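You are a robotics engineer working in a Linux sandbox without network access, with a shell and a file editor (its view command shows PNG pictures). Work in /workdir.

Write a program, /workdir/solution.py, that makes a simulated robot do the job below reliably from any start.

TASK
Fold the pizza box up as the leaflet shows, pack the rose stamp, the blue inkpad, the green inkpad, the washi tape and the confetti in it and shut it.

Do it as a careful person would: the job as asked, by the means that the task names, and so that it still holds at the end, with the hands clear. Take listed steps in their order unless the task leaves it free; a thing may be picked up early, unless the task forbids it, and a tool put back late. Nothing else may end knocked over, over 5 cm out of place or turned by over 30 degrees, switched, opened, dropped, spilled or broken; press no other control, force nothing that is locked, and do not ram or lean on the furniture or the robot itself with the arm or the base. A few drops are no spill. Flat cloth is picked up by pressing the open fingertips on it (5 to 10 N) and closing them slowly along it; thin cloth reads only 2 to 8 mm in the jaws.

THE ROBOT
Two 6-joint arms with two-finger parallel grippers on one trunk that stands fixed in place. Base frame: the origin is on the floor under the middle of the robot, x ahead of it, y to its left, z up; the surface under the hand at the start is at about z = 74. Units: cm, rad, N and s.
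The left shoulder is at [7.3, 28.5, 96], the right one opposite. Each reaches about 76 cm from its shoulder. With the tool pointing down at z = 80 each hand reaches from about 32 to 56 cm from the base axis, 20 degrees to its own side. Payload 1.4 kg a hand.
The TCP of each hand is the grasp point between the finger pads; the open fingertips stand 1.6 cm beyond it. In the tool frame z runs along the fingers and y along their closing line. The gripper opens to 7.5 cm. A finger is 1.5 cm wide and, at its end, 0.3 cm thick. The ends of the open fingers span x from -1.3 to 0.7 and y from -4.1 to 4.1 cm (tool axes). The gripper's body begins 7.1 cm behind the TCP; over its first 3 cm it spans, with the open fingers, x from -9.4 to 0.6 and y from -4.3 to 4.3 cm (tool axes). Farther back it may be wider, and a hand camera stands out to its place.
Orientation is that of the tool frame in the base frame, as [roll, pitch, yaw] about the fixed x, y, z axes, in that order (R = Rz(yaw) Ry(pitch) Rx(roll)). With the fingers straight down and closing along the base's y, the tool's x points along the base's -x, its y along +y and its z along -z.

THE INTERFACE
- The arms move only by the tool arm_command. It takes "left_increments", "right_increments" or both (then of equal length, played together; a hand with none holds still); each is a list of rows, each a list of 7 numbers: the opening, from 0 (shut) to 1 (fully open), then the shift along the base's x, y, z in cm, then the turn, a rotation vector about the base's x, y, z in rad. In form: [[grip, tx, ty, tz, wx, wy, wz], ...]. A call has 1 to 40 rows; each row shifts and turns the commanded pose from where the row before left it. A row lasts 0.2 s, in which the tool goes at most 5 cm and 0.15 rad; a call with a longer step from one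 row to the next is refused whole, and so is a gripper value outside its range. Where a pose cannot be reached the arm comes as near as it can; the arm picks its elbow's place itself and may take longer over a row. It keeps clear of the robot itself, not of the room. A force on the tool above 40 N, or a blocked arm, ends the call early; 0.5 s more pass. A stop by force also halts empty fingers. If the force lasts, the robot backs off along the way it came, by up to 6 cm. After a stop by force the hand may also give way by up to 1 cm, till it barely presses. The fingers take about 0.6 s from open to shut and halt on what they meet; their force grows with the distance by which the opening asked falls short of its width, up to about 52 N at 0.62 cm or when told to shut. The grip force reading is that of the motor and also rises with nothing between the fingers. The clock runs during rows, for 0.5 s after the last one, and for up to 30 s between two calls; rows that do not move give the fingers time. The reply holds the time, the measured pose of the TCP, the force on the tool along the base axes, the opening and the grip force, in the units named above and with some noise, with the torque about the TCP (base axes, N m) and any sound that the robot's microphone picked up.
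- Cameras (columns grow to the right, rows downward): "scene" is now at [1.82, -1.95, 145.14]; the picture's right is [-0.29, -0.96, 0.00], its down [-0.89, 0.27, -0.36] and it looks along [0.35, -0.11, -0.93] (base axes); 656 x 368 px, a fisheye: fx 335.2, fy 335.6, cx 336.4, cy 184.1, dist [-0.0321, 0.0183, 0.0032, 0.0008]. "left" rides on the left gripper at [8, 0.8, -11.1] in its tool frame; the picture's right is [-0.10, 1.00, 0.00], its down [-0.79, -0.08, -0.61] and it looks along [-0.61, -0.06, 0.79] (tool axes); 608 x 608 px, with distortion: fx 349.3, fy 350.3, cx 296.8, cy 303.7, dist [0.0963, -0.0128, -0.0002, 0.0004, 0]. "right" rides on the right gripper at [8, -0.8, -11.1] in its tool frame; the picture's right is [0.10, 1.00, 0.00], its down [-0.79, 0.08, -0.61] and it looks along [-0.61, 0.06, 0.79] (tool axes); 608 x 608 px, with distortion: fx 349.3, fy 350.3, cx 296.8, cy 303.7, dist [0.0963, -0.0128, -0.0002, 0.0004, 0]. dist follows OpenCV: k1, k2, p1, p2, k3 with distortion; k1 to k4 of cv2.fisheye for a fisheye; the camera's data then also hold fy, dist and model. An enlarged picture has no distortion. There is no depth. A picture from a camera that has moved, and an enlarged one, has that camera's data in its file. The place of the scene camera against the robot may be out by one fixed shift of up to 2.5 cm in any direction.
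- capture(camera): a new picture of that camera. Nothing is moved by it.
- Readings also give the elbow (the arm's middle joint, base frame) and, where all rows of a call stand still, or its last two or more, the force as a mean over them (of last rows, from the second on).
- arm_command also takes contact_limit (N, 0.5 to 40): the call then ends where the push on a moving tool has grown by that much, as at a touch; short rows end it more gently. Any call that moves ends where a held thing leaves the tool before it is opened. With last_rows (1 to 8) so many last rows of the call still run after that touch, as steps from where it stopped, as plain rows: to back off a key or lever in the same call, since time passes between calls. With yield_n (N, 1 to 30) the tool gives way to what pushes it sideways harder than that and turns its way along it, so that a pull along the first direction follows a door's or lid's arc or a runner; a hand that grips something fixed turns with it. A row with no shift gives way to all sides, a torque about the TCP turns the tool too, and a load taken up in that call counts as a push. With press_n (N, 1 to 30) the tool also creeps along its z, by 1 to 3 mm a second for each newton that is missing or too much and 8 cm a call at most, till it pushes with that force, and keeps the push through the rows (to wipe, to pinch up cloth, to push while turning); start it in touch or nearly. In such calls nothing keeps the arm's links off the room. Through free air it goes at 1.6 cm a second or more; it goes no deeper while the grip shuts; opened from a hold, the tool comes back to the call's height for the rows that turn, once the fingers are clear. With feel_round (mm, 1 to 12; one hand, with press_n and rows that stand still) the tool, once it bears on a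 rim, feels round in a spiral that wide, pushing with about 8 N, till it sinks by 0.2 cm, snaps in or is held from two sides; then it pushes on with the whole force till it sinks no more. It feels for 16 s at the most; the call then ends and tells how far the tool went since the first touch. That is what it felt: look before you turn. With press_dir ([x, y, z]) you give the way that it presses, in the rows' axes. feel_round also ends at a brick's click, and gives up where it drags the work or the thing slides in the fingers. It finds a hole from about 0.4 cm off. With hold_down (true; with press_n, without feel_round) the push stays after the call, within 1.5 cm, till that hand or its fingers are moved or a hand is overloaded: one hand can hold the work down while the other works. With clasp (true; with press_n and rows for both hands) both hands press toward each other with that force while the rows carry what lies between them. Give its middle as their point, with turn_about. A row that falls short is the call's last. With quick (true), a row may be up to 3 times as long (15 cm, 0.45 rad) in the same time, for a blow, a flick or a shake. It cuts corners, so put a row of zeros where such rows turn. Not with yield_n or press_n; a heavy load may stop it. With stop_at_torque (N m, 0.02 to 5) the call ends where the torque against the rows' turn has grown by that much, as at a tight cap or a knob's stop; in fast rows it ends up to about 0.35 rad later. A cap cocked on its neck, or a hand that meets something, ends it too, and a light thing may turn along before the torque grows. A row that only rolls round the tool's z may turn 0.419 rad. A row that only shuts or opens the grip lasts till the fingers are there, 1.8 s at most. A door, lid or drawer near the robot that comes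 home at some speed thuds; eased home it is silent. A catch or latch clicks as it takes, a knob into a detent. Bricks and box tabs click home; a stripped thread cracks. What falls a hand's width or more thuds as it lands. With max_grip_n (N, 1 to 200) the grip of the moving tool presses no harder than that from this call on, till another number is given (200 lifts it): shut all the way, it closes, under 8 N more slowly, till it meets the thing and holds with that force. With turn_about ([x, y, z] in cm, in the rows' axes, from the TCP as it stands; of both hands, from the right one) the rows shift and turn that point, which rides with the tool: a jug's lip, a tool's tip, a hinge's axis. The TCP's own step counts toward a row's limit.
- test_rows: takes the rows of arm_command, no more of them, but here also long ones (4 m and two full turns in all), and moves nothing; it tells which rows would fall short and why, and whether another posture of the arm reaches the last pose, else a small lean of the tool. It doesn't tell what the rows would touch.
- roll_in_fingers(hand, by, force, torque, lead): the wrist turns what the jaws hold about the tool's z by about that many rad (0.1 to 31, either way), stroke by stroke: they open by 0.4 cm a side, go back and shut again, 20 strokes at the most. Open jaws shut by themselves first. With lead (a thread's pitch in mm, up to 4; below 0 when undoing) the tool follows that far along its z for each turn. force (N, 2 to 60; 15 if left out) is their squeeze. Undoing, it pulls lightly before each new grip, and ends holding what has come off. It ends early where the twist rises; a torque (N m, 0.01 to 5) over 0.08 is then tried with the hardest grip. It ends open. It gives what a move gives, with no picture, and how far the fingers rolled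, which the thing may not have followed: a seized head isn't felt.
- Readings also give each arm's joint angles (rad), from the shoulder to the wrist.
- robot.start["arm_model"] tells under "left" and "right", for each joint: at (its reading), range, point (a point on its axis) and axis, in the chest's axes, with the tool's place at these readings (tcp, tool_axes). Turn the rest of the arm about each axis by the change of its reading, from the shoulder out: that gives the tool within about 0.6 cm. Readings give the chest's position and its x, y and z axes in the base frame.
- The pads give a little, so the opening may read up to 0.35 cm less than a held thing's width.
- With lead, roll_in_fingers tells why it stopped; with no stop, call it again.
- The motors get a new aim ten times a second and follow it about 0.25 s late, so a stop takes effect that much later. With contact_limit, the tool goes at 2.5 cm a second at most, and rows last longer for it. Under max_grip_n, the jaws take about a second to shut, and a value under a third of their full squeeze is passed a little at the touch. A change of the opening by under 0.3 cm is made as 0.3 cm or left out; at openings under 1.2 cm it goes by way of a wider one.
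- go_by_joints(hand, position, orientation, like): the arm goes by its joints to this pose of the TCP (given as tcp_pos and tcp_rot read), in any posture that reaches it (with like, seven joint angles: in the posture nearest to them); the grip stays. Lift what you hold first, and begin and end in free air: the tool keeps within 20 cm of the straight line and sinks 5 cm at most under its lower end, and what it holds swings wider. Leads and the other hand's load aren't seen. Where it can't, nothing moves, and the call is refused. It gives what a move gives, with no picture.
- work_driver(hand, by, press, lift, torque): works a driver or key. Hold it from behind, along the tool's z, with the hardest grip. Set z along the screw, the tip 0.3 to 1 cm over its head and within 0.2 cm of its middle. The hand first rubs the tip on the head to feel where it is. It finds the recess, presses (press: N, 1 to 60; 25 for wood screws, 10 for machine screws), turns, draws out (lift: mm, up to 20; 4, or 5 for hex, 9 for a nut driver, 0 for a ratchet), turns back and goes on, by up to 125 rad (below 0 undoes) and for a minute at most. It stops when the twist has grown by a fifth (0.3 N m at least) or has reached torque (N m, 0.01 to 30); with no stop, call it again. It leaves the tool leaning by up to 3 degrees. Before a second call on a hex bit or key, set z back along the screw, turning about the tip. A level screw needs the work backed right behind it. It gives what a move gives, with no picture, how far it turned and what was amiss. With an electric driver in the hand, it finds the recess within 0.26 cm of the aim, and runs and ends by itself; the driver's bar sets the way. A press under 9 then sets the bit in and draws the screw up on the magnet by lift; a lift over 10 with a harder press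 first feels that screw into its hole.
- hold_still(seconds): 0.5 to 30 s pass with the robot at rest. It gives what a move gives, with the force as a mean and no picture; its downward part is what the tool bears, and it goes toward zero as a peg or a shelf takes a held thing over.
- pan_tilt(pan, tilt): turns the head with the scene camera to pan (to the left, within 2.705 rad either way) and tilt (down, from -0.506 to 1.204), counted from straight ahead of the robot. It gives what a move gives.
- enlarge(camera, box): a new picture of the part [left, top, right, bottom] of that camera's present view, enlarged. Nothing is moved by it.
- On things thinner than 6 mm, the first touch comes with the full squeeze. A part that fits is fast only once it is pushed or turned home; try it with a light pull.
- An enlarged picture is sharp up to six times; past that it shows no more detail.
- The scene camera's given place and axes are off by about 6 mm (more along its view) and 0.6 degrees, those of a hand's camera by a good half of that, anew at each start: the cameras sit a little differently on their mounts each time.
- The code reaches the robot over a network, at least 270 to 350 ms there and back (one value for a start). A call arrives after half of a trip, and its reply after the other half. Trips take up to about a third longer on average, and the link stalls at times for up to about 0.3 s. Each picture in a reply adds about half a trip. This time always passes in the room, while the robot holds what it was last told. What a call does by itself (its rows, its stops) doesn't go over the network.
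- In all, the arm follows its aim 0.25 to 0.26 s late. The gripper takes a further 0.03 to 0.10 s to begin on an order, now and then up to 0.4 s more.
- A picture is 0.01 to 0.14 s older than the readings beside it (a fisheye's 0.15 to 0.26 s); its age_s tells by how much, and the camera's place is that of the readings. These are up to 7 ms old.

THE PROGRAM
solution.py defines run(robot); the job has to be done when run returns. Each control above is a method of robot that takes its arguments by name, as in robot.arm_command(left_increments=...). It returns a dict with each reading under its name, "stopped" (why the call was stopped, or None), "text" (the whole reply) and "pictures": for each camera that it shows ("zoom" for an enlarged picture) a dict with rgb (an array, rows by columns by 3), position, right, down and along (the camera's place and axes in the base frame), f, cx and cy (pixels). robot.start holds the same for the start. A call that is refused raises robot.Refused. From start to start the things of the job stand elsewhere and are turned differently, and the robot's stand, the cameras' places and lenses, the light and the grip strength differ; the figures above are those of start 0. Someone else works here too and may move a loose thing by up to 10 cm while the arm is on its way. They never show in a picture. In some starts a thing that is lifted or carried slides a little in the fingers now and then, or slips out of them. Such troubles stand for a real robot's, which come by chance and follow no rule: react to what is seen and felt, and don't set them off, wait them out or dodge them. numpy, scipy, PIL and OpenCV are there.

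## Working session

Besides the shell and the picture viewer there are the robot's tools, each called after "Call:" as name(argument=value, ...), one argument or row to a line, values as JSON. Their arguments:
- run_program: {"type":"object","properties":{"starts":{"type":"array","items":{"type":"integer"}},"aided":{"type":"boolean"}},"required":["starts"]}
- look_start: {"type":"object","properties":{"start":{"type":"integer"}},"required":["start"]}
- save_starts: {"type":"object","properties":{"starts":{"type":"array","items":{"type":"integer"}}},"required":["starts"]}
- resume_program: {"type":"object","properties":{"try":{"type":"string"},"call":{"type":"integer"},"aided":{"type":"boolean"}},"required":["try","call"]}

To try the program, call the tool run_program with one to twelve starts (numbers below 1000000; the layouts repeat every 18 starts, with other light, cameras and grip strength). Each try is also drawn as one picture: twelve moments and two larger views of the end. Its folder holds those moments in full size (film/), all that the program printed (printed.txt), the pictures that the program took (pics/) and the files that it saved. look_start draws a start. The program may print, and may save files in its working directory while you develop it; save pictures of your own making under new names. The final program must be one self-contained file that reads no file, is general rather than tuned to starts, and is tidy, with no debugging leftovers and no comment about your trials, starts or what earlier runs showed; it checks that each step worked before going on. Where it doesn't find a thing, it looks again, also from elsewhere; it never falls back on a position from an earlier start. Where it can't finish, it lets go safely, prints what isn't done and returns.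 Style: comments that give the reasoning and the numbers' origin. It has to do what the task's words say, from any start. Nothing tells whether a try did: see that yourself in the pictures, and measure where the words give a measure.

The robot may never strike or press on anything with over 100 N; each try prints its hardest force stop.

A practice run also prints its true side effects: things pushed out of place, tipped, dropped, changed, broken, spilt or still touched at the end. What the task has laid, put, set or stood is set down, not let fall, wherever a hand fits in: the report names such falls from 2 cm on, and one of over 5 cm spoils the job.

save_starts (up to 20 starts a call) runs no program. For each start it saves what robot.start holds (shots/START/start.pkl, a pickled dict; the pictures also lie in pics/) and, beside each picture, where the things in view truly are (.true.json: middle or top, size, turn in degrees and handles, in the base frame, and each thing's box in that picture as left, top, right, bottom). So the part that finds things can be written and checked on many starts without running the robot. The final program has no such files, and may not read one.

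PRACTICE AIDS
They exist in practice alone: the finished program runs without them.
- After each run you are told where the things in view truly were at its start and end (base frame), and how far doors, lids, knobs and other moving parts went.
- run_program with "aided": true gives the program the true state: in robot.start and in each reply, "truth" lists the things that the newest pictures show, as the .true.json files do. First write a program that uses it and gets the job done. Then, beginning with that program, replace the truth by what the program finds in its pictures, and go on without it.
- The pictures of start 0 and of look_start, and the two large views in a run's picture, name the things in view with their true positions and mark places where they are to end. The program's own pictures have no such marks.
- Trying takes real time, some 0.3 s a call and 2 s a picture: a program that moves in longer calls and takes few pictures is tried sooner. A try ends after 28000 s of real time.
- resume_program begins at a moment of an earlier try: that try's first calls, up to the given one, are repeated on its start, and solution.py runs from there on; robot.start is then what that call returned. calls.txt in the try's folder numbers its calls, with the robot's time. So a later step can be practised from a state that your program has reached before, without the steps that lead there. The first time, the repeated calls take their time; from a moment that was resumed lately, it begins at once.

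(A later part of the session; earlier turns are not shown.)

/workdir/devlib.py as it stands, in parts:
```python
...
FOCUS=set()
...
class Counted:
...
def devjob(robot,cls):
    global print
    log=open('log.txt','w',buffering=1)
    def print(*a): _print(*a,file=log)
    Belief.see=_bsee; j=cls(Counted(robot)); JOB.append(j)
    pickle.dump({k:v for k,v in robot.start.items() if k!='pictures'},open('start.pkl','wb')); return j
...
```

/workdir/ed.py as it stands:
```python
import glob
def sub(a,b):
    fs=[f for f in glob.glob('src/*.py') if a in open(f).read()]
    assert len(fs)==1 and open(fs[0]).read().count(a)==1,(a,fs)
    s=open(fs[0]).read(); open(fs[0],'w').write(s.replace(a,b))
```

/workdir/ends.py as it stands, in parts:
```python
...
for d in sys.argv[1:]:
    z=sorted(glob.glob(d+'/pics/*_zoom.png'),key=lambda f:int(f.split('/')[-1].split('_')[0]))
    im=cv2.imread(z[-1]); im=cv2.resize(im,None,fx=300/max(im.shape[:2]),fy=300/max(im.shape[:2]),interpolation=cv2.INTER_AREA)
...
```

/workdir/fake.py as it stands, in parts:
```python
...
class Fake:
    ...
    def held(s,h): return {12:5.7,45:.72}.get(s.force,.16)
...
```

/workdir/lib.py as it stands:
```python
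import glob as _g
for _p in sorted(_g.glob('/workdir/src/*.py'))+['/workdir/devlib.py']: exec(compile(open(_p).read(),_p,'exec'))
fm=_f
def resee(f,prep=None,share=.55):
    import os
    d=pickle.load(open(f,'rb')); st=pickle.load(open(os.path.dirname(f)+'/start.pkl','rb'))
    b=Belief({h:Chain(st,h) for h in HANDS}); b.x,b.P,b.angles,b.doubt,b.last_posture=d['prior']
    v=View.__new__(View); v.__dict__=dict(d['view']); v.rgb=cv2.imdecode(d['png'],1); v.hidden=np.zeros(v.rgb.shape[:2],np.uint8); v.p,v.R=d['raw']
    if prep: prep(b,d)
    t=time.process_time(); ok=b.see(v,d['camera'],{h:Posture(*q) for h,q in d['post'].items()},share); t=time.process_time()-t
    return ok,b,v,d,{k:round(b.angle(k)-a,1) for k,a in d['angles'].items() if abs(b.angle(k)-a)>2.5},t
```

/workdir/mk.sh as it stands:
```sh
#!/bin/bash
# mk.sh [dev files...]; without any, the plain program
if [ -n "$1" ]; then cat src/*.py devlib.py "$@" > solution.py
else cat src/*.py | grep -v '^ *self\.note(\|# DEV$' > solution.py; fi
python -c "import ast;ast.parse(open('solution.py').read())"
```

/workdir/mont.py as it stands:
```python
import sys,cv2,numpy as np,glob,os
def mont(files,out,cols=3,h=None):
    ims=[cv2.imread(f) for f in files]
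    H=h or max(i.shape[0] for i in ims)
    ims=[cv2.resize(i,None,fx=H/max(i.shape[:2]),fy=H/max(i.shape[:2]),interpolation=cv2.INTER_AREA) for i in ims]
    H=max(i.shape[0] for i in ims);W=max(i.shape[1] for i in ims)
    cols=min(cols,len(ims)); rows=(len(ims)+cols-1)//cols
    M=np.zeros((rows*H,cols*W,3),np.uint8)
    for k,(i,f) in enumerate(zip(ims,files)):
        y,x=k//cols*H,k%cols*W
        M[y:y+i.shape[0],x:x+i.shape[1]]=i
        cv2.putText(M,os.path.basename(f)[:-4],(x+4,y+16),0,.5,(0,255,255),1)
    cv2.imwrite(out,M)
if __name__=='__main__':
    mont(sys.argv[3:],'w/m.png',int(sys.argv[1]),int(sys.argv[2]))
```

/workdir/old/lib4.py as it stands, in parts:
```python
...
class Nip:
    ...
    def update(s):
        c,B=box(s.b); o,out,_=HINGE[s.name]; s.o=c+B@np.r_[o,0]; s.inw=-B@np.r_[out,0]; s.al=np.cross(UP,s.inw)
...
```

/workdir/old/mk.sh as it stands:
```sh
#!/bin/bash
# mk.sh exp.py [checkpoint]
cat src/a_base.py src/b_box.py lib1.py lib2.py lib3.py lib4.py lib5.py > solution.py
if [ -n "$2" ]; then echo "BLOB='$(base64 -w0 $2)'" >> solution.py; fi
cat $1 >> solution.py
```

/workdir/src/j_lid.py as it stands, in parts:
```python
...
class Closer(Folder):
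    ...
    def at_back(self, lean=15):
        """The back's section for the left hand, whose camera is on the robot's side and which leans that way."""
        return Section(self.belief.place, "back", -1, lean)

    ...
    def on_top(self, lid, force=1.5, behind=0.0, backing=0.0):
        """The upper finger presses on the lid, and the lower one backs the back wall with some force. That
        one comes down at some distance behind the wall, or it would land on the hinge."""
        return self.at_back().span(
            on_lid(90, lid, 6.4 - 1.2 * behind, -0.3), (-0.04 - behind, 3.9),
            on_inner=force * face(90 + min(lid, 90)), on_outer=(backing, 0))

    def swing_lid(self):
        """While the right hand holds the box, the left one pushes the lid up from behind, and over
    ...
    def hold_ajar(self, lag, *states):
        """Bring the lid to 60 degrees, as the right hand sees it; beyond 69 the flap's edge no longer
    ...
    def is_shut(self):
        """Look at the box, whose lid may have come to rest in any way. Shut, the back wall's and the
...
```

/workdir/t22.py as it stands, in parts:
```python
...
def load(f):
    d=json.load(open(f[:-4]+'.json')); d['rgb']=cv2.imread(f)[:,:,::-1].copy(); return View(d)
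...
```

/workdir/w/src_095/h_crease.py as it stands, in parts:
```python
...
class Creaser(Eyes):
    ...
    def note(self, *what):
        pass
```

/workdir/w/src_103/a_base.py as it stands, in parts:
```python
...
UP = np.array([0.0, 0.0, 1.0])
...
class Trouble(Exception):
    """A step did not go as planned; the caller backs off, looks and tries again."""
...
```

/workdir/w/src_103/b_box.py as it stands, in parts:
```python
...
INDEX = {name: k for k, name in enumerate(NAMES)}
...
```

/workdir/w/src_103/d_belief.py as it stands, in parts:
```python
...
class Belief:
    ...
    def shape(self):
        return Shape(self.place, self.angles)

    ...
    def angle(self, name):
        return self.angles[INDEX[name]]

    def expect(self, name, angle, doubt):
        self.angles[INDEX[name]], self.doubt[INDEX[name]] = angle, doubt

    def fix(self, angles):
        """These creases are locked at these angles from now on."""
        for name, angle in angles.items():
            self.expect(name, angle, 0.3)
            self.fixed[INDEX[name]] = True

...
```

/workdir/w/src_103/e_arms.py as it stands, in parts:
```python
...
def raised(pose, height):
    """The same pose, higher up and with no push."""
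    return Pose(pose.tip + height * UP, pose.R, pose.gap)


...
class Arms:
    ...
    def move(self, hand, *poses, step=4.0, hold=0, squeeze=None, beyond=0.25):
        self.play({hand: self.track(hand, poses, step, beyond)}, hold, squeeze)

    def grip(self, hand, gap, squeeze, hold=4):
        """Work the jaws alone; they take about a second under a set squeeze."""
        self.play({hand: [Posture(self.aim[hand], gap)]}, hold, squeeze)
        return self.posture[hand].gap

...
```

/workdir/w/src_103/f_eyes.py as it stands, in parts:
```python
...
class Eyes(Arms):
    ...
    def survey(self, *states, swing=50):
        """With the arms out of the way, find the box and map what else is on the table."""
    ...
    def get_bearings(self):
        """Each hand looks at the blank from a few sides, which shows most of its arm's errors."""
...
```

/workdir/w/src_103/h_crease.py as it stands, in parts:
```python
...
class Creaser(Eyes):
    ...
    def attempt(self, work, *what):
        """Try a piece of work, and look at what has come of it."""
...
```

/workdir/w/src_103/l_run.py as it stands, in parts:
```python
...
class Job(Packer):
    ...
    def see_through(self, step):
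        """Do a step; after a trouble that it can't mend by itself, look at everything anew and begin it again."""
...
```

```bash
cd /workdir && cat > /tmp/e.py <<'EOF'
from ed import sub
sub('''        if not 0.5 < self.grip("right", 0, 30, hold=6) < 1.0:
            raise Trouble("the jaws missed the front wall")
''','''        if not 0.5 < self.grip("right", 0, SQ[0], hold=8) < 1.0:
            raise Trouble("the jaws missed the front wall")
        self.note("front held", self.posture["right"].gap)
''')
EOF
python /tmp/e.py; cat > x15.py <<'EOF'
VERBOSE=False; SQ=[5]
@guarded
def run(robot):
    robot.start={**pickle.load(open('/workdir/shots/119/start.pkl','rb')),**robot.start}
    j=devjob(robot,Job); b=j.belief
    b.fix(j.LOCKED)
    for n,a in dict(earBL=88,earBR=88,wingL=88,wingR=88,back=28,lid=1,flap=43).items(): b.expect(n,a,5)
    FOCUS.update({'top','inner','lid'})
    j.survey(); j.get_bearings(); j.survey()
    j.swing_lid(); j.hold_ajar(0,j.AJAR)
    down, plane = j.on_top(90, 0), j.at_back().plane
    j.move("left", *[down._replace(tip=down.tip + way @ plane) for way in np.array([(-0.7, 6), (-6, 12)])], step=2)
    shut=j.is_shut(); print('shut?',shut)
    if shut or b.angle('back')>75: return
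    for SQ[0],goal in ((5,(41,12,.3)),(5,(37,-3,-.35)),(5,(38.5,6,-.03))):
        j.attempt(j.carry,'sideL',np.array(goal)); j.note('CARRIED',goal,b.place)
    j.see_through(j.shut); j.note('END')
EOF
./mk.sh x15.py
```

```text
(no output)
```

Call:
resume_program(
  try="103_start119",
  call=605,
  aided=true,
)

```text
start 119: the program ran to its end; ended at 1479 s after 150 calls; force stops 0; side effects: none; picture: runs/107_start119/film.png
truly, at the start (base frame, cm): pizza box middle [33.0, 9.3, 74.1], turned -5.0 degrees; rose stamp middle [34.0, -28.1, 75.4], turned 88.0 degrees; pizza box inside top [33.0, 9.4, 74.2], turned -5.0 degrees; blue inkpad middle [26.8, -27.4, 75.3], turned 79.0 degrees; green inkpad middle [27.7, -20.3, 75.3], turned 86.0 degrees; washi tape middle [34.9, -21.1, 75.3], turned 83.0 degrees; confetti middle [41.6, -25.7, 75.4], turned 83.0 degrees; pizza box wall top middle [31.8, -3.2, 74.1], turned to -0.0 degrees (shut 90.0, open 0.0); pizza box front wall middle [32.1, -0.4, 74.1], turned to -0.0 degrees (shut 90.0, open 0.0); pizza box left front ear middle [21.4, 0.6, 74.1], turned to -0.0 degrees (shut 90.0, open 0.0); pizza box inner wall middle [31.5, -6.0, 74.1], turned to -0.0 degrees (shut 90.0, open 0.0); pizza box left side middle [22.3, 10.3, 74.1], turned to -0.0 degrees (shut 90.0, open 0.0); pizza box right front ear middle [42.7, -1.4, 74.1], turned to -0.0 degrees (shut 90.0, open 0.0); gift goods tray middle [34.4, -24.8, 74.6], turned 83.0 degrees; pizza box right side middle [43.6, 8.2, 74.1], turned to -0.0 degrees (shut 90.0, open 0.0); pizza box back wall middle [33.9, 18.9, 74.1], turned to -0.0 degrees (shut 90.0, open 0.0)
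truly, at the end (base frame, cm): pizza box middle [39.5, 3.4, 74.1], turned 2.0 degrees; rose stamp middle [39.1, 6.4, 75.2], turned 91.0 degrees; pizza box inside top [39.5, 3.6, 74.2], turned 2.0 degrees; blue inkpad middle [34.6, 6.1, 75.2], turned -178.0 degrees; green inkpad middle [34.7, 0.8, 75.2], turned 1.0 degrees; washi tape middle [40.1, 1.2, 75.1], turned -128.0 degrees; confetti middle [44.8, 5.1, 75.2], turned 23.0 degrees; folded cream t-shirt middle [51.2, -50.5, 77.1], turned -89.0 degrees; folded cream t-shirt middle [51.5, -50.1, 75.0], turned -91.0 degrees; gift goods tray middle [34.4, -24.8, 74.6], turned 83.0 degrees
truly, parts that move: pizza box wall top turns from 90 (shut) to 0 (open) degrees: -0 at the start, -0 to 83.9 on the way, 81.5 at the end; pizza box front wall turns from 90 (shut) to 0 (open) degrees: -0 at the start, -0 to 90.5 on the way, 89.5 at the end; pizza box left front ear turns from 90 (shut) to 0 (open) degrees: -0 at the start, -0 to 90.1 on the way, 89.6 at the end; pizza box inner wall turns from 90 (shut) to 0 (open) degrees: -0 at the start, -0 to 98.6 on the way, 97.6 at the end; pizza box left side turns from 90 (shut) to 0 (open) degrees: -0 at the start, -0 to 89.2 on the way, 89.2 at the end; pizza box right front ear turns from 90 (shut) to 0 (open) degrees: -0 at the start, -0 to 90.1 on the way, 89.6 at the end; pizza box right side turns from 90 (shut) to 0 (open) degrees: -0 at the start, -0 to 89.9 on the way, 89.8 at the end; pizza box back wall turns from 90 (shut) to 0 (open) degrees: -0 at the start, -0 to 90.5 on the way, 87.6 at the end
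```

```bash
cd /workdir; cut -c1-220 runs/107_start119/log.txt | grep -v "swing\|see#" | tail -60
```

```text
1194/0 RESYNC left [0 0 0 0 0 0] [0 0 0 0 0 0] True | lid=-0 [38.5 7.9 0] z74.1
1194/0 RESYNC right [0 0 0 0 0 0] [0 0 0 0 0 0] True | lid=-0 [38.5 7.9 0] z74.1
1243/26 style front [1 0] 0.13 | lid=-0 [38.5 7.9 0] z74.1
1254/30 held [0.39 5.18] [-1.4 -0.7 7.5] | lid=-0 top=84 inner=96 [38.5 7.9 0] z74.1
1258/31 held [0.64 4.87] [0.6 -2.2 13.2] | lid=-0 top=84 inner=96 [38.5 7.9 0] z74.1
1280/45 watch 0 [88.14 47.08 42.65] [37.63 6.4 0.01] [[4.58 9.4] [-0.71 4.47]] | lid=45 top=84 inner=95 [38.2 6.2 1] z74.1
1283/47 watch 12.92 [88.77 61.85 44.32] [37.81 5.14 0.01] [[5.5 8.1] [-0.42 4.37]] | lid=60 top=84 inner=95 [38.2 5 1] z74.1
1303/71 lid is [46.45 31.88 42.01] | lid=31 top=84 inner=95 [38.8 1.1 4] z74.1
shut? False
1303/71 style front [1 12 0] 0.13 | lid=31 top=84 inner=95 [38.8 1.1 4] z74.1
1330/75 front held 0.75 | lid=31 top=84 inner=96 [38.8 1.1 4] z74.2
1342/80 CARRIED [41 12 0.3] [41.32 11.79 0.3] | lid=30 top=84 inner=96 [41.9 12 18] z74.1
1342/80 style front [1 12 0] 0.13 | lid=30 top=84 inner=96 [41.9 12 18] z74.1
1356/84 front held 0.75 | lid=30 top=83 inner=97 [41.9 12 18] z74.1
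1367/89 CARRIED [37 -3 -0.35] [36.66 -3.2 -0.34] | lid=30 top=83 inner=97 [37.4 -2.9 -19] z74.1
1367/89 style front [1 0 0] 0.13 | lid=30 top=83 inner=97 [37.4 -2.9 -19] z74.1
1380/93 front held 0.75 | lid=30 top=82 inner=98 [37.3 -3.1 -19] z74.1
1390/98 CARRIED [38.5 6 -0.03] [38.84 5.5 -0.03] | lid=30 top=82 inner=98 [39.6 5.8 -1] z74.1
1390/98 style front [1 0] 0.13 | lid=30 top=82 inner=98 [39.6 5.8 -1] z74.1
1402/102 held [0.38 5.09] [-1 0.2 6.6] | lid=30 top=81 inner=98 [39.6 5.8 -1] z74.1
1405/103 held [0.51 4.84] [-1 -2.4 13.4] | lid=30 top=81 inner=98 [39.6 5.8 -1] z74.1
1424/116 watch 0 [89.07 60.64 49.7] [38.57 4.91 -0.02] [[5.14 9.17] [-0.19 4.28]] | lid=48 top=82 inner=98 [39.4 4.6 0] z74.1
1428/118 guide [1.95 8.51] | lid=47 top=82 inner=98 [39.3 3.9 1] z74.1
1430/119 tuck 64 [1.96 7.72] [[5.94 9.18] [0.49 4.51]] | lid=48 top=82 inner=98 [39.3 3.9 1] z74.1
1432/120 tuck 69 [1.62 7.02] [[6.16 8.98] [0.46 4.77]] | lid=51 top=82 inner=98 [39.4 3.8 1] z74.1
1433/121 tuck 76 [0.87 5.97] [[6.52 8.58] [0.55 5.01]] | lid=56 top=82 inner=98 [39.4 3.8 1] z74.1
1435/122 tuck 82 [-0.1 5.49] [[6.6 7.77] [0.38 4.96]] | lid=67 top=82 inner=98 [39.4 3.8 1] z74.1
1436/124 flap fit [95.35 163.58] [38.57 4.91 -0.02] [89.07 60.64 49.7] | lid=70 top=82 inner=98 [39.4 3.8 1] z74.1
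1436/124 red 0 0.47 | lid=70 top=82 inner=98 [39.4 3.8 1] z74.1
1436/124 red 5.2 0.48 | lid=70 top=82 inner=98 [39.4 3.8 1] z74.1
1439/127 watch -0.64 [88.59 52.61 35.03] [38.5 4.08 0] [[4.92 8.97] [-0.38 4.03]] | lid=57 top=82 inner=98 [39.4 3.7 1] z74.1
1443/130 watch 6.75 [88.94 60.09 33.73] [38.63 3.62 0.01] [[5.78 8.4] [0.09 4.12]] | lid=59 top=82 inner=98 [39.4 3.4 2] z74.1
1449/132 guide [1.73 8.53] | lid=66 top=82 inner=98 [39.4 3.4 2] z74.1
1451/133 tuck 64 [2.06 7.74] [[6.21 8.01] [0.3 4.18]] | lid=71 top=82 inner=98 [39.4 3.5 2] z74.1
1452/134 tuck 69 [2 7.08] [[6.39 7.58] [0.3 4.24]] | lid=73 top=82 inner=98 [39.4 3.4 2] z74.1
1454/135 tuck 76 [1.74 6.25] [[6.84 7.08] [0.58 4.42]] | lid=74 top=82 inner=98 [39.4 3.4 2] z74.1
1455/136 tuck 82 [0.73 5.7] [[6.68 5.94] [0.28 4.06]] | lid=88 top=82 inner=98 [39.5 3.4 2] z74.1
1457/138 flap fit [146.21 161.72] [38.73 3.09 0.02] [87.85 86.96 92] | lid=88 top=82 inner=98 [39.5 3.4 2] z74.1
1457/138 red 0 -0.02 | lid=88 top=82 inner=98 [39.5 3.4 2] z74.1
1459/139 pressed 0.5 0.58 | lid=88 top=82 inner=98 [39.5 3.4 2] z74.1
1461/140 pressed 2 0.32 | lid=90 top=82 inner=98 [39.5 3.4 2] z74.1
1463/141 pressed 3.5 0.11 | lid=92 top=82 inner=98 [39.5 3.4 2] z74.1
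1469/149 lid is [86.4 92.84 92] | lid=92 top=82 inner=98 [39.5 3.4 2] z74.1
1469/150 flap fit [183.65 219.16] [38.72 3.09 0.02] [86.39 92.76 92] | lid=92 top=82 inner=98 [39.5 3.4 2] z74.1
1469/150 red 0 -0.02 | lid=92 top=82 inner=98 [39.5 3.4 2] z74.1
1469/150 END | lid=92 top=82 inner=98 [39.5 3.4 2] z74.1
```

```bash
cd /workdir && cat > /tmp/e.py <<'EOF'
from ed import sub
sub('''        if not 0.5 < self.grip("right", 0, SQ[0], hold=8) < 1.0:
            raise Trouble("the jaws missed the front wall")
        self.note("front held", self.posture["right"].gap)
        self.move("right", *[raised(held, 0.3) for held in way], way[-1], step=1.5, hold=1)
''','''        # Squeezed hard or lifted, the inner wall would creep up out of its slots.
        if not 0.5 < self.grip("right", 0, 6, hold=8) < 1.0:
            raise Trouble("the jaws missed the front wall")
        self.move("right", *[held._replace(force=-1.5 * UP) for held in way], way[-1], step=1.5, hold=1)
''')
EOF
python /tmp/e.py; cat > t23.py <<'EOF'
from lib import *
import sys
fs=[]
for d in sorted(glob.glob('runs/09[0-6]_start*')+glob.glob('runs/10[5-7]_start*')):
    for f in sorted(glob.glob(d+'/see*.pkl'))[-45:]:
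        p=pickle.load(open(f,'rb')); a=p['prior'][2]
        if p['camera']=='right' and a[INDEX['lid']]==60 and a[INDEX['flap']]==48 and 'lid' in p['angles']: fs.append(f)
print(len(fs))
for f in fs[int(sys.argv[1])::2]:
    out=[]
    for s in (dict(lid=60,flap=48),dict(lid=47,flap=43)):
        def prep(b,d):
            for n,a in s.items(): b.expect(n,a,9)
        ok,b,v,d,err,t=resee(f,prep,.38)
        out.append((ok,round(b.score),round(b.angle('lid')-d['angles']['lid']),round(b.angle('flap')-d['angles'].get('flap',np.nan)) if 'flap' in d['angles'] else None))
    if abs(out[0][2])>3 or abs(out[1][2])>3 or not out[0][0]: print(f[5:],'true',round(d['angles']['lid']),round(d['angles'].get('flap',-1)),out,flush=True)
EOF
export OMP_NUM_THREADS=1; (timeout 400 python t23.py 0 > /tmp/o0 &  timeout 400 python t23.py 1 > /tmp/o1; wait); cat /tmp/o0 /tmp/o1
```

```text
42
096_start43/see116.pkl true 80 94 [(True, 39, -19, -53), (True, 38, -19, -53)]
105_start119/see013.pkl true 90 -1 [(True, 36, -30, None), (True, 40, -28, None)]
107_start119/see032.pkl true 57 33 [(True, 41, -4, 2), (True, 42, -5, 2)]
42
096_start47/see094.pkl true 80 94 [(True, 43, -19, -50), (True, 42, -20, -50)]
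107_start119/see030.pkl true 48 42 [(True, 28, 12, 8), (True, 48, 1, 1)]
```

```bash
cd /workdir && cat > /tmp/e.py <<'EOF'
from ed import sub
sub('''    AJAR, TUCKED = {"lid": 60, "flap": 48}, {"lid": 85, "flap": 92}
''','''    # Where the lid and flap may be while the left hand holds them. At first they trail it by up to 15 degrees.
    TRAILING, AJAR, TUCKED = {"lid": 47, "flap": 43}, {"lid": 60, "flap": 48}, {"lid": 85, "flap": 92}
''')
sub('''            states = [self.AJAR]
''','''            states = [self.TRAILING, self.AJAR]
''')
EOF
python /tmp/e.py; cat > zooms.py <<'EOF'
import sys,glob,cv2,numpy as np
# every zoom picture of a run between two picture numbers
d,a,b=sys.argv[1],int(sys.argv[2]),int(sys.argv[3]); S=int(sys.argv[4]) if len(sys.argv)>4 else 190
num=lambda f:int(f.split('/')[-1].split('_')[0])
z=[f for f in sorted(glob.glob(d+'/pics/*_zoom.png'),key=num) if a<=num(f)<=b]
z=[f for k,f in enumerate(z) if k==0 or num(f)-num(z[k-1])>3]
ims=[]
for f in z:
    im=cv2.imread(f); im=cv2.resize(im,None,fx=S/max(im.shape[:2]),fy=S/max(im.shape[:2]),interpolation=cv2.INTER_AREA)
    c=np.zeros((S,S,3),np.uint8); c[:im.shape[0],:im.shape[1]]=im
    cv2.putText(c,str(num(f)),(4,16),0,.5,(0,255,255),2); ims.append(c)
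n=1520//S
while len(ims)%n: ims.append(0*ims[0])
cv2.imwrite('w/m.png',np.vstack([np.hstack(ims[k:k+n]) for k in range(0,len(ims),n)]))
EOF
python zooms.py runs/103_start118 0 2000
```

```text
(no output)
```

View /workdir/w/m.png

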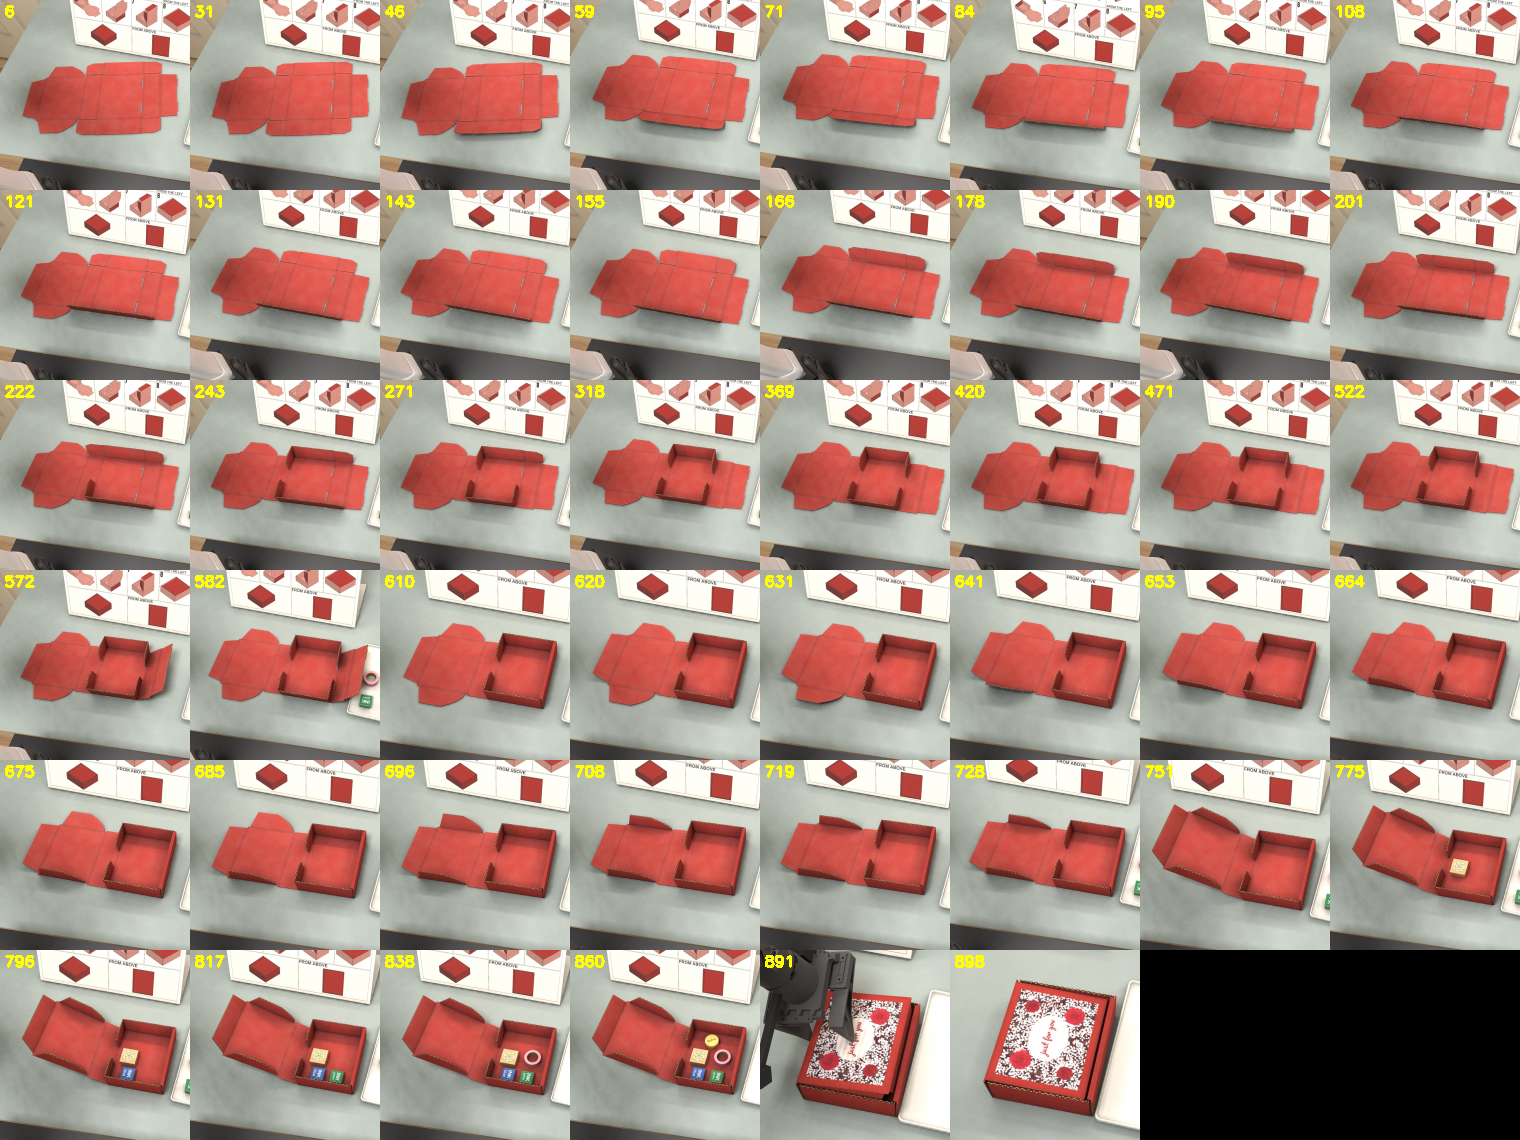

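```bash
cd /workdir && for d in runs/09[0-6]_start*; do n=$(grep -c "front up" $d/log.txt); [ $n -gt 1 ] && echo $d $n; done; ls -d runs/09[0-6]_start* | wc -l; grep -h "front \[\|front up\| edge " runs/09*_start46/log.txt runs/09*_start28/log.txt runs/09*_start10/log.txt | cut -c1-170 | head -50
```

```text
31
526/228 front [1 10] 0.22 | front=-0 top=0 inner=0 [40.5 27.9 -3] z74.2
551/239 edge 0.63 | front=-0 top=0 inner=0 [40.5 27.9 -3] z74.1
559/242 edge 0.03 | front=0 top=0 inner=0 [40.5 28 -3] z74.1
564/243 front up | front=86 top=15 inner=6 [40.5 28 -3] z74.1
598/257 front [1 20] 0.19 | front=40 top=8 inner=1 [40.3 18.6 -2] z74.1
1148/521 style front [1 0] 0.15 | back=30 lid=-0 flap=43 [38.4 16.3 -1] z74.1grep: runs/094_start0/log.txt: No such file or directory
bash: [: -gt: unary operator expected
grep: runs/09*_start28/log.txt: No such file or directory
grep: runs/09*_start10/log.txt: No such file or directory
```

```bash
cd /workdir && P=runs/103_start118/pics; ls $P | grep png | awk -F_ '$1>=318 && $1<=572' | tr '\n' ' '; for d in runs/103_start*; do echo $d $(grep -c test_rows $d/calls.txt); done; awk '$4!="test_rows" && $1>=290 && $1<=400 {printf "%s:%s:%s  ",$1,$2,$4}' runs/103_start118/calls.txt
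```

```text
318_zoom.png 350_left.png 355_right.png 369_zoom.png 400_left.png 406_right.png 420_zoom.png 452_left.png 457_right.png 471_zoom.png 503_left.png 508_right.png 522_zoom.png 553_left.png 558_right.png 572_zoom.png runs/103_start110 101
runs/103_start111 105
runs/103_start112 80
runs/103_start113 99
runs/103_start114 100
runs/103_start115 111
runs/103_start116 85
runs/103_start117 122
runs/103_start118 191
runs/103_start119 84
runs/103_start120 95
runs/103_start127 127
305:583.9:arm_command  306:584.2:capture  307:585.9:arm_command  308:588.1:arm_command  309:589.4:arm_command  310:594.6:arm_command  311:595.0:capture  312:596.6:arm_command  313:599.5:arm_command  314:600.7:arm_command  315:604.5:arm_command  316:607.2:arm_command  317:608.6:arm_command  318:612.9:arm_command  319:617.3:arm_command  320:619.4:arm_command  321:624.4:arm_command  322:626.3:arm_command  323:629.3:arm_command  324:629.6:enlarge  354:644.1:arm_command  355:644.5:capture  356:646.1:arm_command  357:648.4:arm_command  358:649.6:arm_command  359:654.9:arm_command  360:655.2:capture  361:656.8:arm_command  362:659.7:arm_command  363:660.9:arm_command  364:664.8:arm_command  365:667.4:arm_command  366:668.9:arm_command  367:673.1:arm_command  368:677.6:arm_command  369:679.6:arm_command  370:684.7:arm_command  371:686.5:arm_command  372:689.6:arm_command  373:689.9:enlarge  
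```

```bash
cd /workdir && P=runs/103_start118/pics; python mont.py 4 380 $P/318_zoom.png $P/369_zoom.png $P/522_zoom.png $P/572_zoom.png $P/355_right.png $P/406_right.png $P/508_right.png $P/558_right.png; for n in 355 406 457 508 558; do cat $P/${n}_right.json | cut -c1-150; echo; done; ls runs/103_start118/film
```

```text
{"position": [29.38, 8.07, 89.93], "right": [-0.0275, 0.988, 0.1524], "down": [0.5437, -0.1132, 0.8316], "along": [0.8388, 0.1058, -0.5341], "f": 349.

{"position": [29.29, 7.93, 89.9], "right": [-0.0298, 0.9891, 0.1442], "down": [0.5442, -0.1049, 0.8324], "along": [0.8385, 0.1033, -0.535], "f": 349.3

{"position": [29.4, 7.96, 89.83], "right": [-0.0328, 0.9887, 0.1463], "down": [0.5443, -0.105, 0.8323], "along": [0.8382, 0.1069, -0.5347], "f": 349.3

{"position": [29.34, 7.95, 89.86], "right": [-0.0351, 0.9882, 0.1493], "down": [0.5469, -0.1061, 0.8304], "along": [0.8365, 0.1109, -0.5367], "f": 349

{"position": [29.53, 8.04, 90.04], "right": [-0.0266, 0.9887, 0.1476], "down": [0.5436, -0.1097, 0.8321], "along": [0.8389, 0.1023, -0.5346], "f": 349

00_0s.png
01_46s.png
02_84s.png
03_167s.png
04_269s.png
05_418s.png
06_613s.png
07_760s.png
08_940s.png
09_1227s.png
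10_1347s.png
11_1543s.png
```

View /workdir/w/m.png

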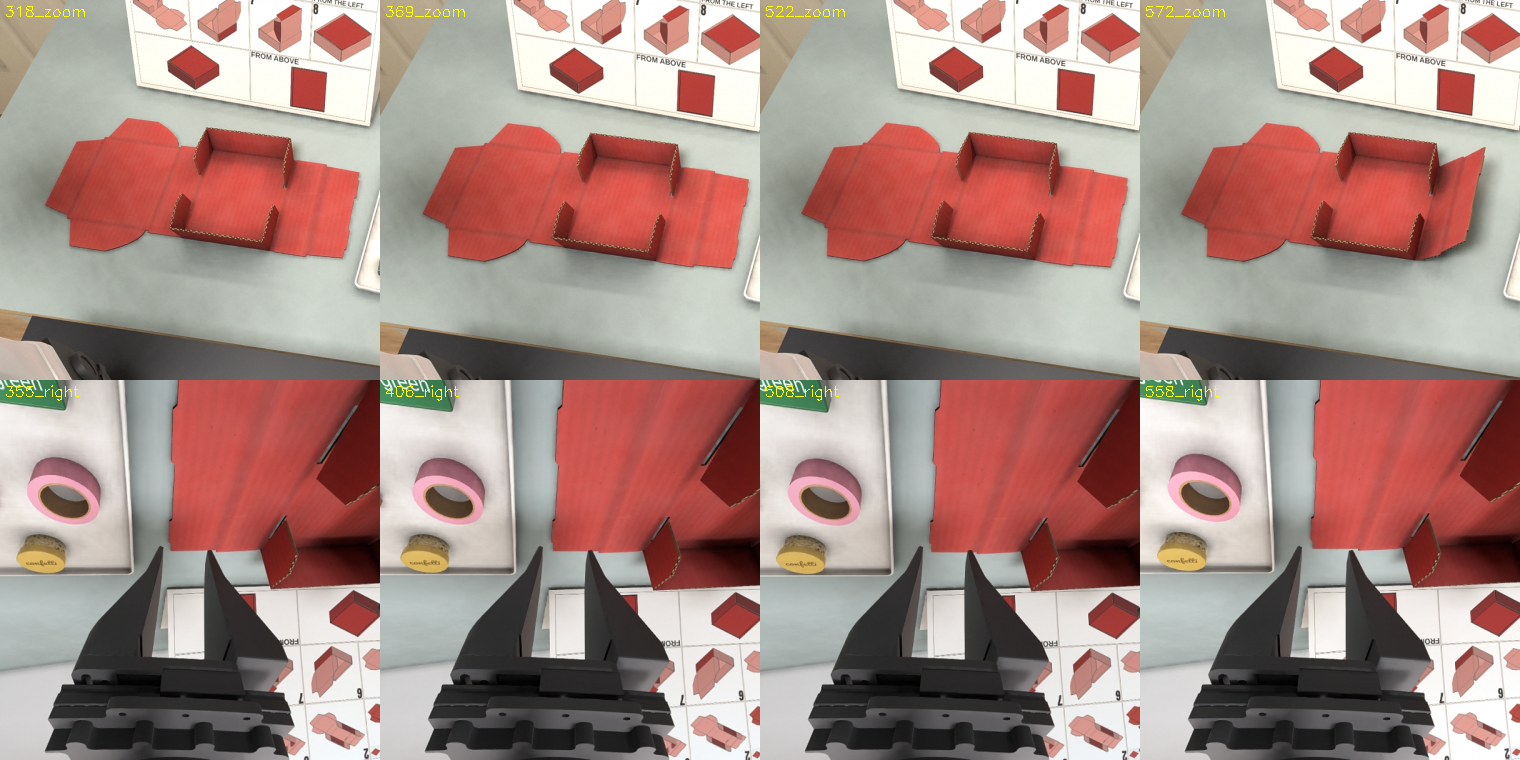

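```bash
cd /workdir && ls src && wc -l src/*.py && cat mk.sh && grep -n "def fold_front" -A60 src/*.py | head -120
```

```text
a_base.py
b_box.py
c_vision.py
d_belief.py
e_arms.py
f_eyes.py
g_section.py
h_crease.py
i_tray.py
j_lid.py
k_goods.py
l_run.py
   206 src/a_base.py
   123 src/b_box.py
   273 src/c_vision.py
   224 src/d_belief.py
   290 src/e_arms.py
   133 src/f_eyes.py
    72 src/g_section.py
   288 src/h_crease.py
   267 src/i_tray.py
   273 src/j_lid.py
   273 src/k_goods.py
    68 src/l_run.py
  2490 total
#!/bin/bash
# mk.sh [dev files...]; without any, the plain program
if [ -n "$1" ]; then cat src/*.py devlib.py "$@" > solution.py
else cat src/*.py | grep -v '^ *self\.note(\|# DEV$' > solution.py; fi
python -c "import ast;ast.parse(open('solution.py').read())"
src/i_tray.py:241:    def fold_front(self):
src/i_tray.py-242-        """Work on the front till the tabs have clicked and the wall is seen to stand by itself."""
src/i_tray.py-243-        belief = self.belief
src/i_tray.py-244-        for tries in range(10):
src/i_tray.py-245-            self.note("front is", belief.angles[1:4], self.heard)
src/i_tray.py-246-            try:
src/i_tray.py-247-                if belief.angle("front") < 72:
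src/i_tray.py-248-                    self.heard = ""
src/i_tray.py-249-                    self.settle()
src/i_tray.py-250-                if belief.angle("front") < 22:
src/i_tray.py-251-                    self.lift_front()
src/i_tray.py-252-                else:
src/i_tray.py-253-                    self.roll_front(4 + min(tries, 5))
src/i_tray.py-254-            except Trouble as trouble:
src/i_tray.py-255-                self.recover(trouble)
src/i_tray.py-256-            if "click" in self.heard:
src/i_tray.py-257-                for name, angle in self.LOCKED.items():
src/i_tray.py-258-                    belief.expect(name, angle, 2)
src/i_tray.py-259-            self.inspect()
src/i_tray.py-260-            if belief.angle("front") >= 72 and "click" in self.heard:  # unlocked, it springs back to under 60
src/i_tray.py-261-                return belief.fix(self.LOCKED)
src/i_tray.py-262-            if belief.angle("front") >= 84:  # the inner wall stands on its tabs, short of the slots
src/i_tray.py-263-                belief.expect("top", 72, 2)
src/i_tray.py-264-                belief.expect("inner", 104, 2)
src/i_tray.py-265-        raise GiveUp("the front wall doesn't lock")
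src/i_tray.py-266-
src/i_tray.py-267-
```

```bash
cd /workdir && grep -n "def lift_front" -A75 src/*.py
```

```text
src/i_tray.py:92:    def lift_front(self):
src/i_tray.py-93-        """Raise the 11 cm long front. It is too wide to be spanned, so one finger pushes against
src/i_tray.py-94-        its cut edge and lifts that by friction. A first short lift leaves the edge off the table,
src/i_tray.py-95-        where the pad takes a better hold."""
src/i_tray.py-96-        def at_edge(cut, wall, roll, depth, tilt, push):
src/i_tray.py-97-            x, z = self.on_front(wall, roll, 5.09) - depth * ray(max(90 + tilt, wall + roll))
src/i_tray.py-98-            return cut.jaws(tilt, 3, outer=(x, max(z, 0.05)), on_outer=(push, 0))
src/i_tray.py-99-
src/i_tray.py-100-        def on_table(x, push):
src/i_tray.py-101-            return cut.jaws(-8, 3, outer=(x, 0.05), on_outer=(push, -3))
src/i_tray.py-102-
src/i_tray.py-103-        def engage():
src/i_tray.py-104-            self.move("right", on_table(-12, 0), on_table(-10.84, 7), step=0.7, hold=1)
src/i_tray.py-105-            off = cut.fingers(self.pose("right"), 3)[1][0] + 10.84
src/i_tray.py-106-            self.note("edge", off)
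src/i_tray.py-107-            if abs(off) > 1.3:
src/i_tray.py-108-                raise Trouble("the finger didn't catch the front's edge")
src/i_tray.py-109-            cut.origin += off * cut.plane[0]
src/i_tray.py-110-
src/i_tray.py-111-        def strokes(cut):
src/i_tray.py-112-            return [at_edge(cut, *stage) for stage in (
src/i_tray.py-113-                (1, 4, 0, -8, 4), (8, 18, 0.2, -6, 4), (20, 26, 0.2, -8, 3), (40, 28, 0.6, -18, 1.5),
src/i_tray.py-114-                (60, 28, 0.9, -28, 1.5), (78, 28, 1.0, -35, 1.5))]
src/i_tray.py-115-
src/i_tray.py-116-        style, sweep = self.front_style(strokes)
src/i_tray.py-117-        pinned = self.pin("left", [(-2.5, 0.8), (-2.5, -0.5)], (90, 105, 75), 20, sweep)
src/i_tray.py-118-        self.hover("right", lambda: Section(self.belief.place, "front", *style).jaws(-8, 3, outer=(-12.3, 6)))
src/i_tray.py-119-        cut = Section(self.belief.place, "front", *style)
src/i_tray.py-120-        self.land("right", cut.jaws(-8, 3, outer=(-12.3, 0), on_outer=(0, -4)))
src/i_tray.py-121-        engage()
src/i_tray.py-122-        self.move("right", *[at_edge(cut, *stage) for stage in ((1, 2, 0, -8, 4), (5, 8, 0, -6, 4), (1, 2, 0, -8, 3))],
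src/i_tray.py-123-                  step=0.6)
src/i_tray.py-124-        self.move("right", cut.jaws(-8, 3, outer=(-12.3, 0.5)), step=1.5)
src/i_tray.py-125-        engage()
src/i_tray.py-126-        self.belief.expect("front", 30, 14)
src/i_tray.py-127-        self.belief.expect("top", 5, 6)
src/i_tray.py-128-        self.move("right", *strokes(cut), step=1)
src/i_tray.py-129-        self.note("front up")
src/i_tray.py-130-        self.move("right", at_edge(cut, 50, 22, 0.7, -30, 0), at_edge(cut, 30, 10, 0.5, -35, 0),
src/i_tray.py-131-                  cut.jaws(-40, 3, outer=(-13, 8)))
src/i_tray.py-132-        self.belief.loosen(0.5, 2)
src/i_tray.py-133-        self.park("right")
src/i_tray.py-134-        self.take_off("left", pinned)
src/i_tray.py-135-
src/i_tray.py-136-    def wrench(self, cut, wall, roll, stand_off=0.0):
src/i_tray.py-137-        """The upper finger pushes the inner wall on, 1 cm from its edge, while the lower one backs the
src/i_tray.py-138-        front wall. With the upper one standing off, the lower one pushes that wall itself.
src/i_tray.py-139-        The hand lies no flatter than 30 degrees, or it would meet the table."""
src/i_tray.py-140-        push = np.interp(wall + roll, (50, 100, 130), (0, 1, 3)) * face(wall + roll) * (stand_off == 0)
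src/i_tray.py-141-        upper = self.on_front(wall, roll, 4.1) - stand_off * face(wall + roll)
src/i_tray.py-142-        behind = 0.1 if stand_off else np.interp(roll, (125, 150), (0.7, 0.3))
src/i_tray.py-143-        lower = along_panels((np.interp(roll, (75, 100, 150), (3.8, 3.6, 2.0)), wall), off=-behind)
src/i_tray.py-144-        x, z = upper - lower
src/i_tray.py-145-        tilt = -min(math.degrees(math.atan2(z, x)), 60)
src/i_tray.py-146-        across = face(90 + tilt)
src/i_tray.py-147-        upper = upper - 0.3 * across * max(0, across @ face(wall + roll))
src/i_tray.py-148-        return cut.jaws(tilt, np.clip(across @ (upper - lower), 1, WIDE), inner=upper, on_inner=push)
src/i_tray.py-149-
src/i_tray.py-150-    FRONT_WAY = ((26, 0), (40, 10), (55, 15), (70, 18), (85, 22), (86, 55), (86, 75), (86, 100), (86, 125), (87, 150))
src/i_tray.py-151-
src/i_tray.py-152-    def hold_side(self, others):
src/i_tray.py-153-        """The left hand holds the near side wall upright and presses it on the table. That steadies
src/i_tray.py-154-        the box, and gives the front wall something to stop against."""
src/i_tray.py-155-        def strokes(cut, depth):
src/i_tray.py-156-            return [self.astride(cut, 90, 0, CARD, depth, shut=True)]
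src/i_tray.py-157-
src/i_tray.py-158-        styles = [(1, lean, shift, -12) for lean in (12, 24, 33) for shift in (2, 3.2)]
src/i_tray.py-159-        cut, depth, _ = self.take_edge("sideL", strokes, styles, others)
src/i_tray.py-160-        upright, = strokes(cut, depth)
src/i_tray.py-161-        self.move("left", upright, hold=2)
src/i_tray.py-162-        self.belief.expect("sideL", 90, 3)
src/i_tray.py-163-        self.see("left")
src/i_tray.py-164-        self.move("left", upright._replace(force=-12 * UP), hold=1)
src/i_tray.py-165-        return cut, 0, depth
src/i_tray.py-166-
src/i_tray.py-167-    def roll_front(self, press):
```

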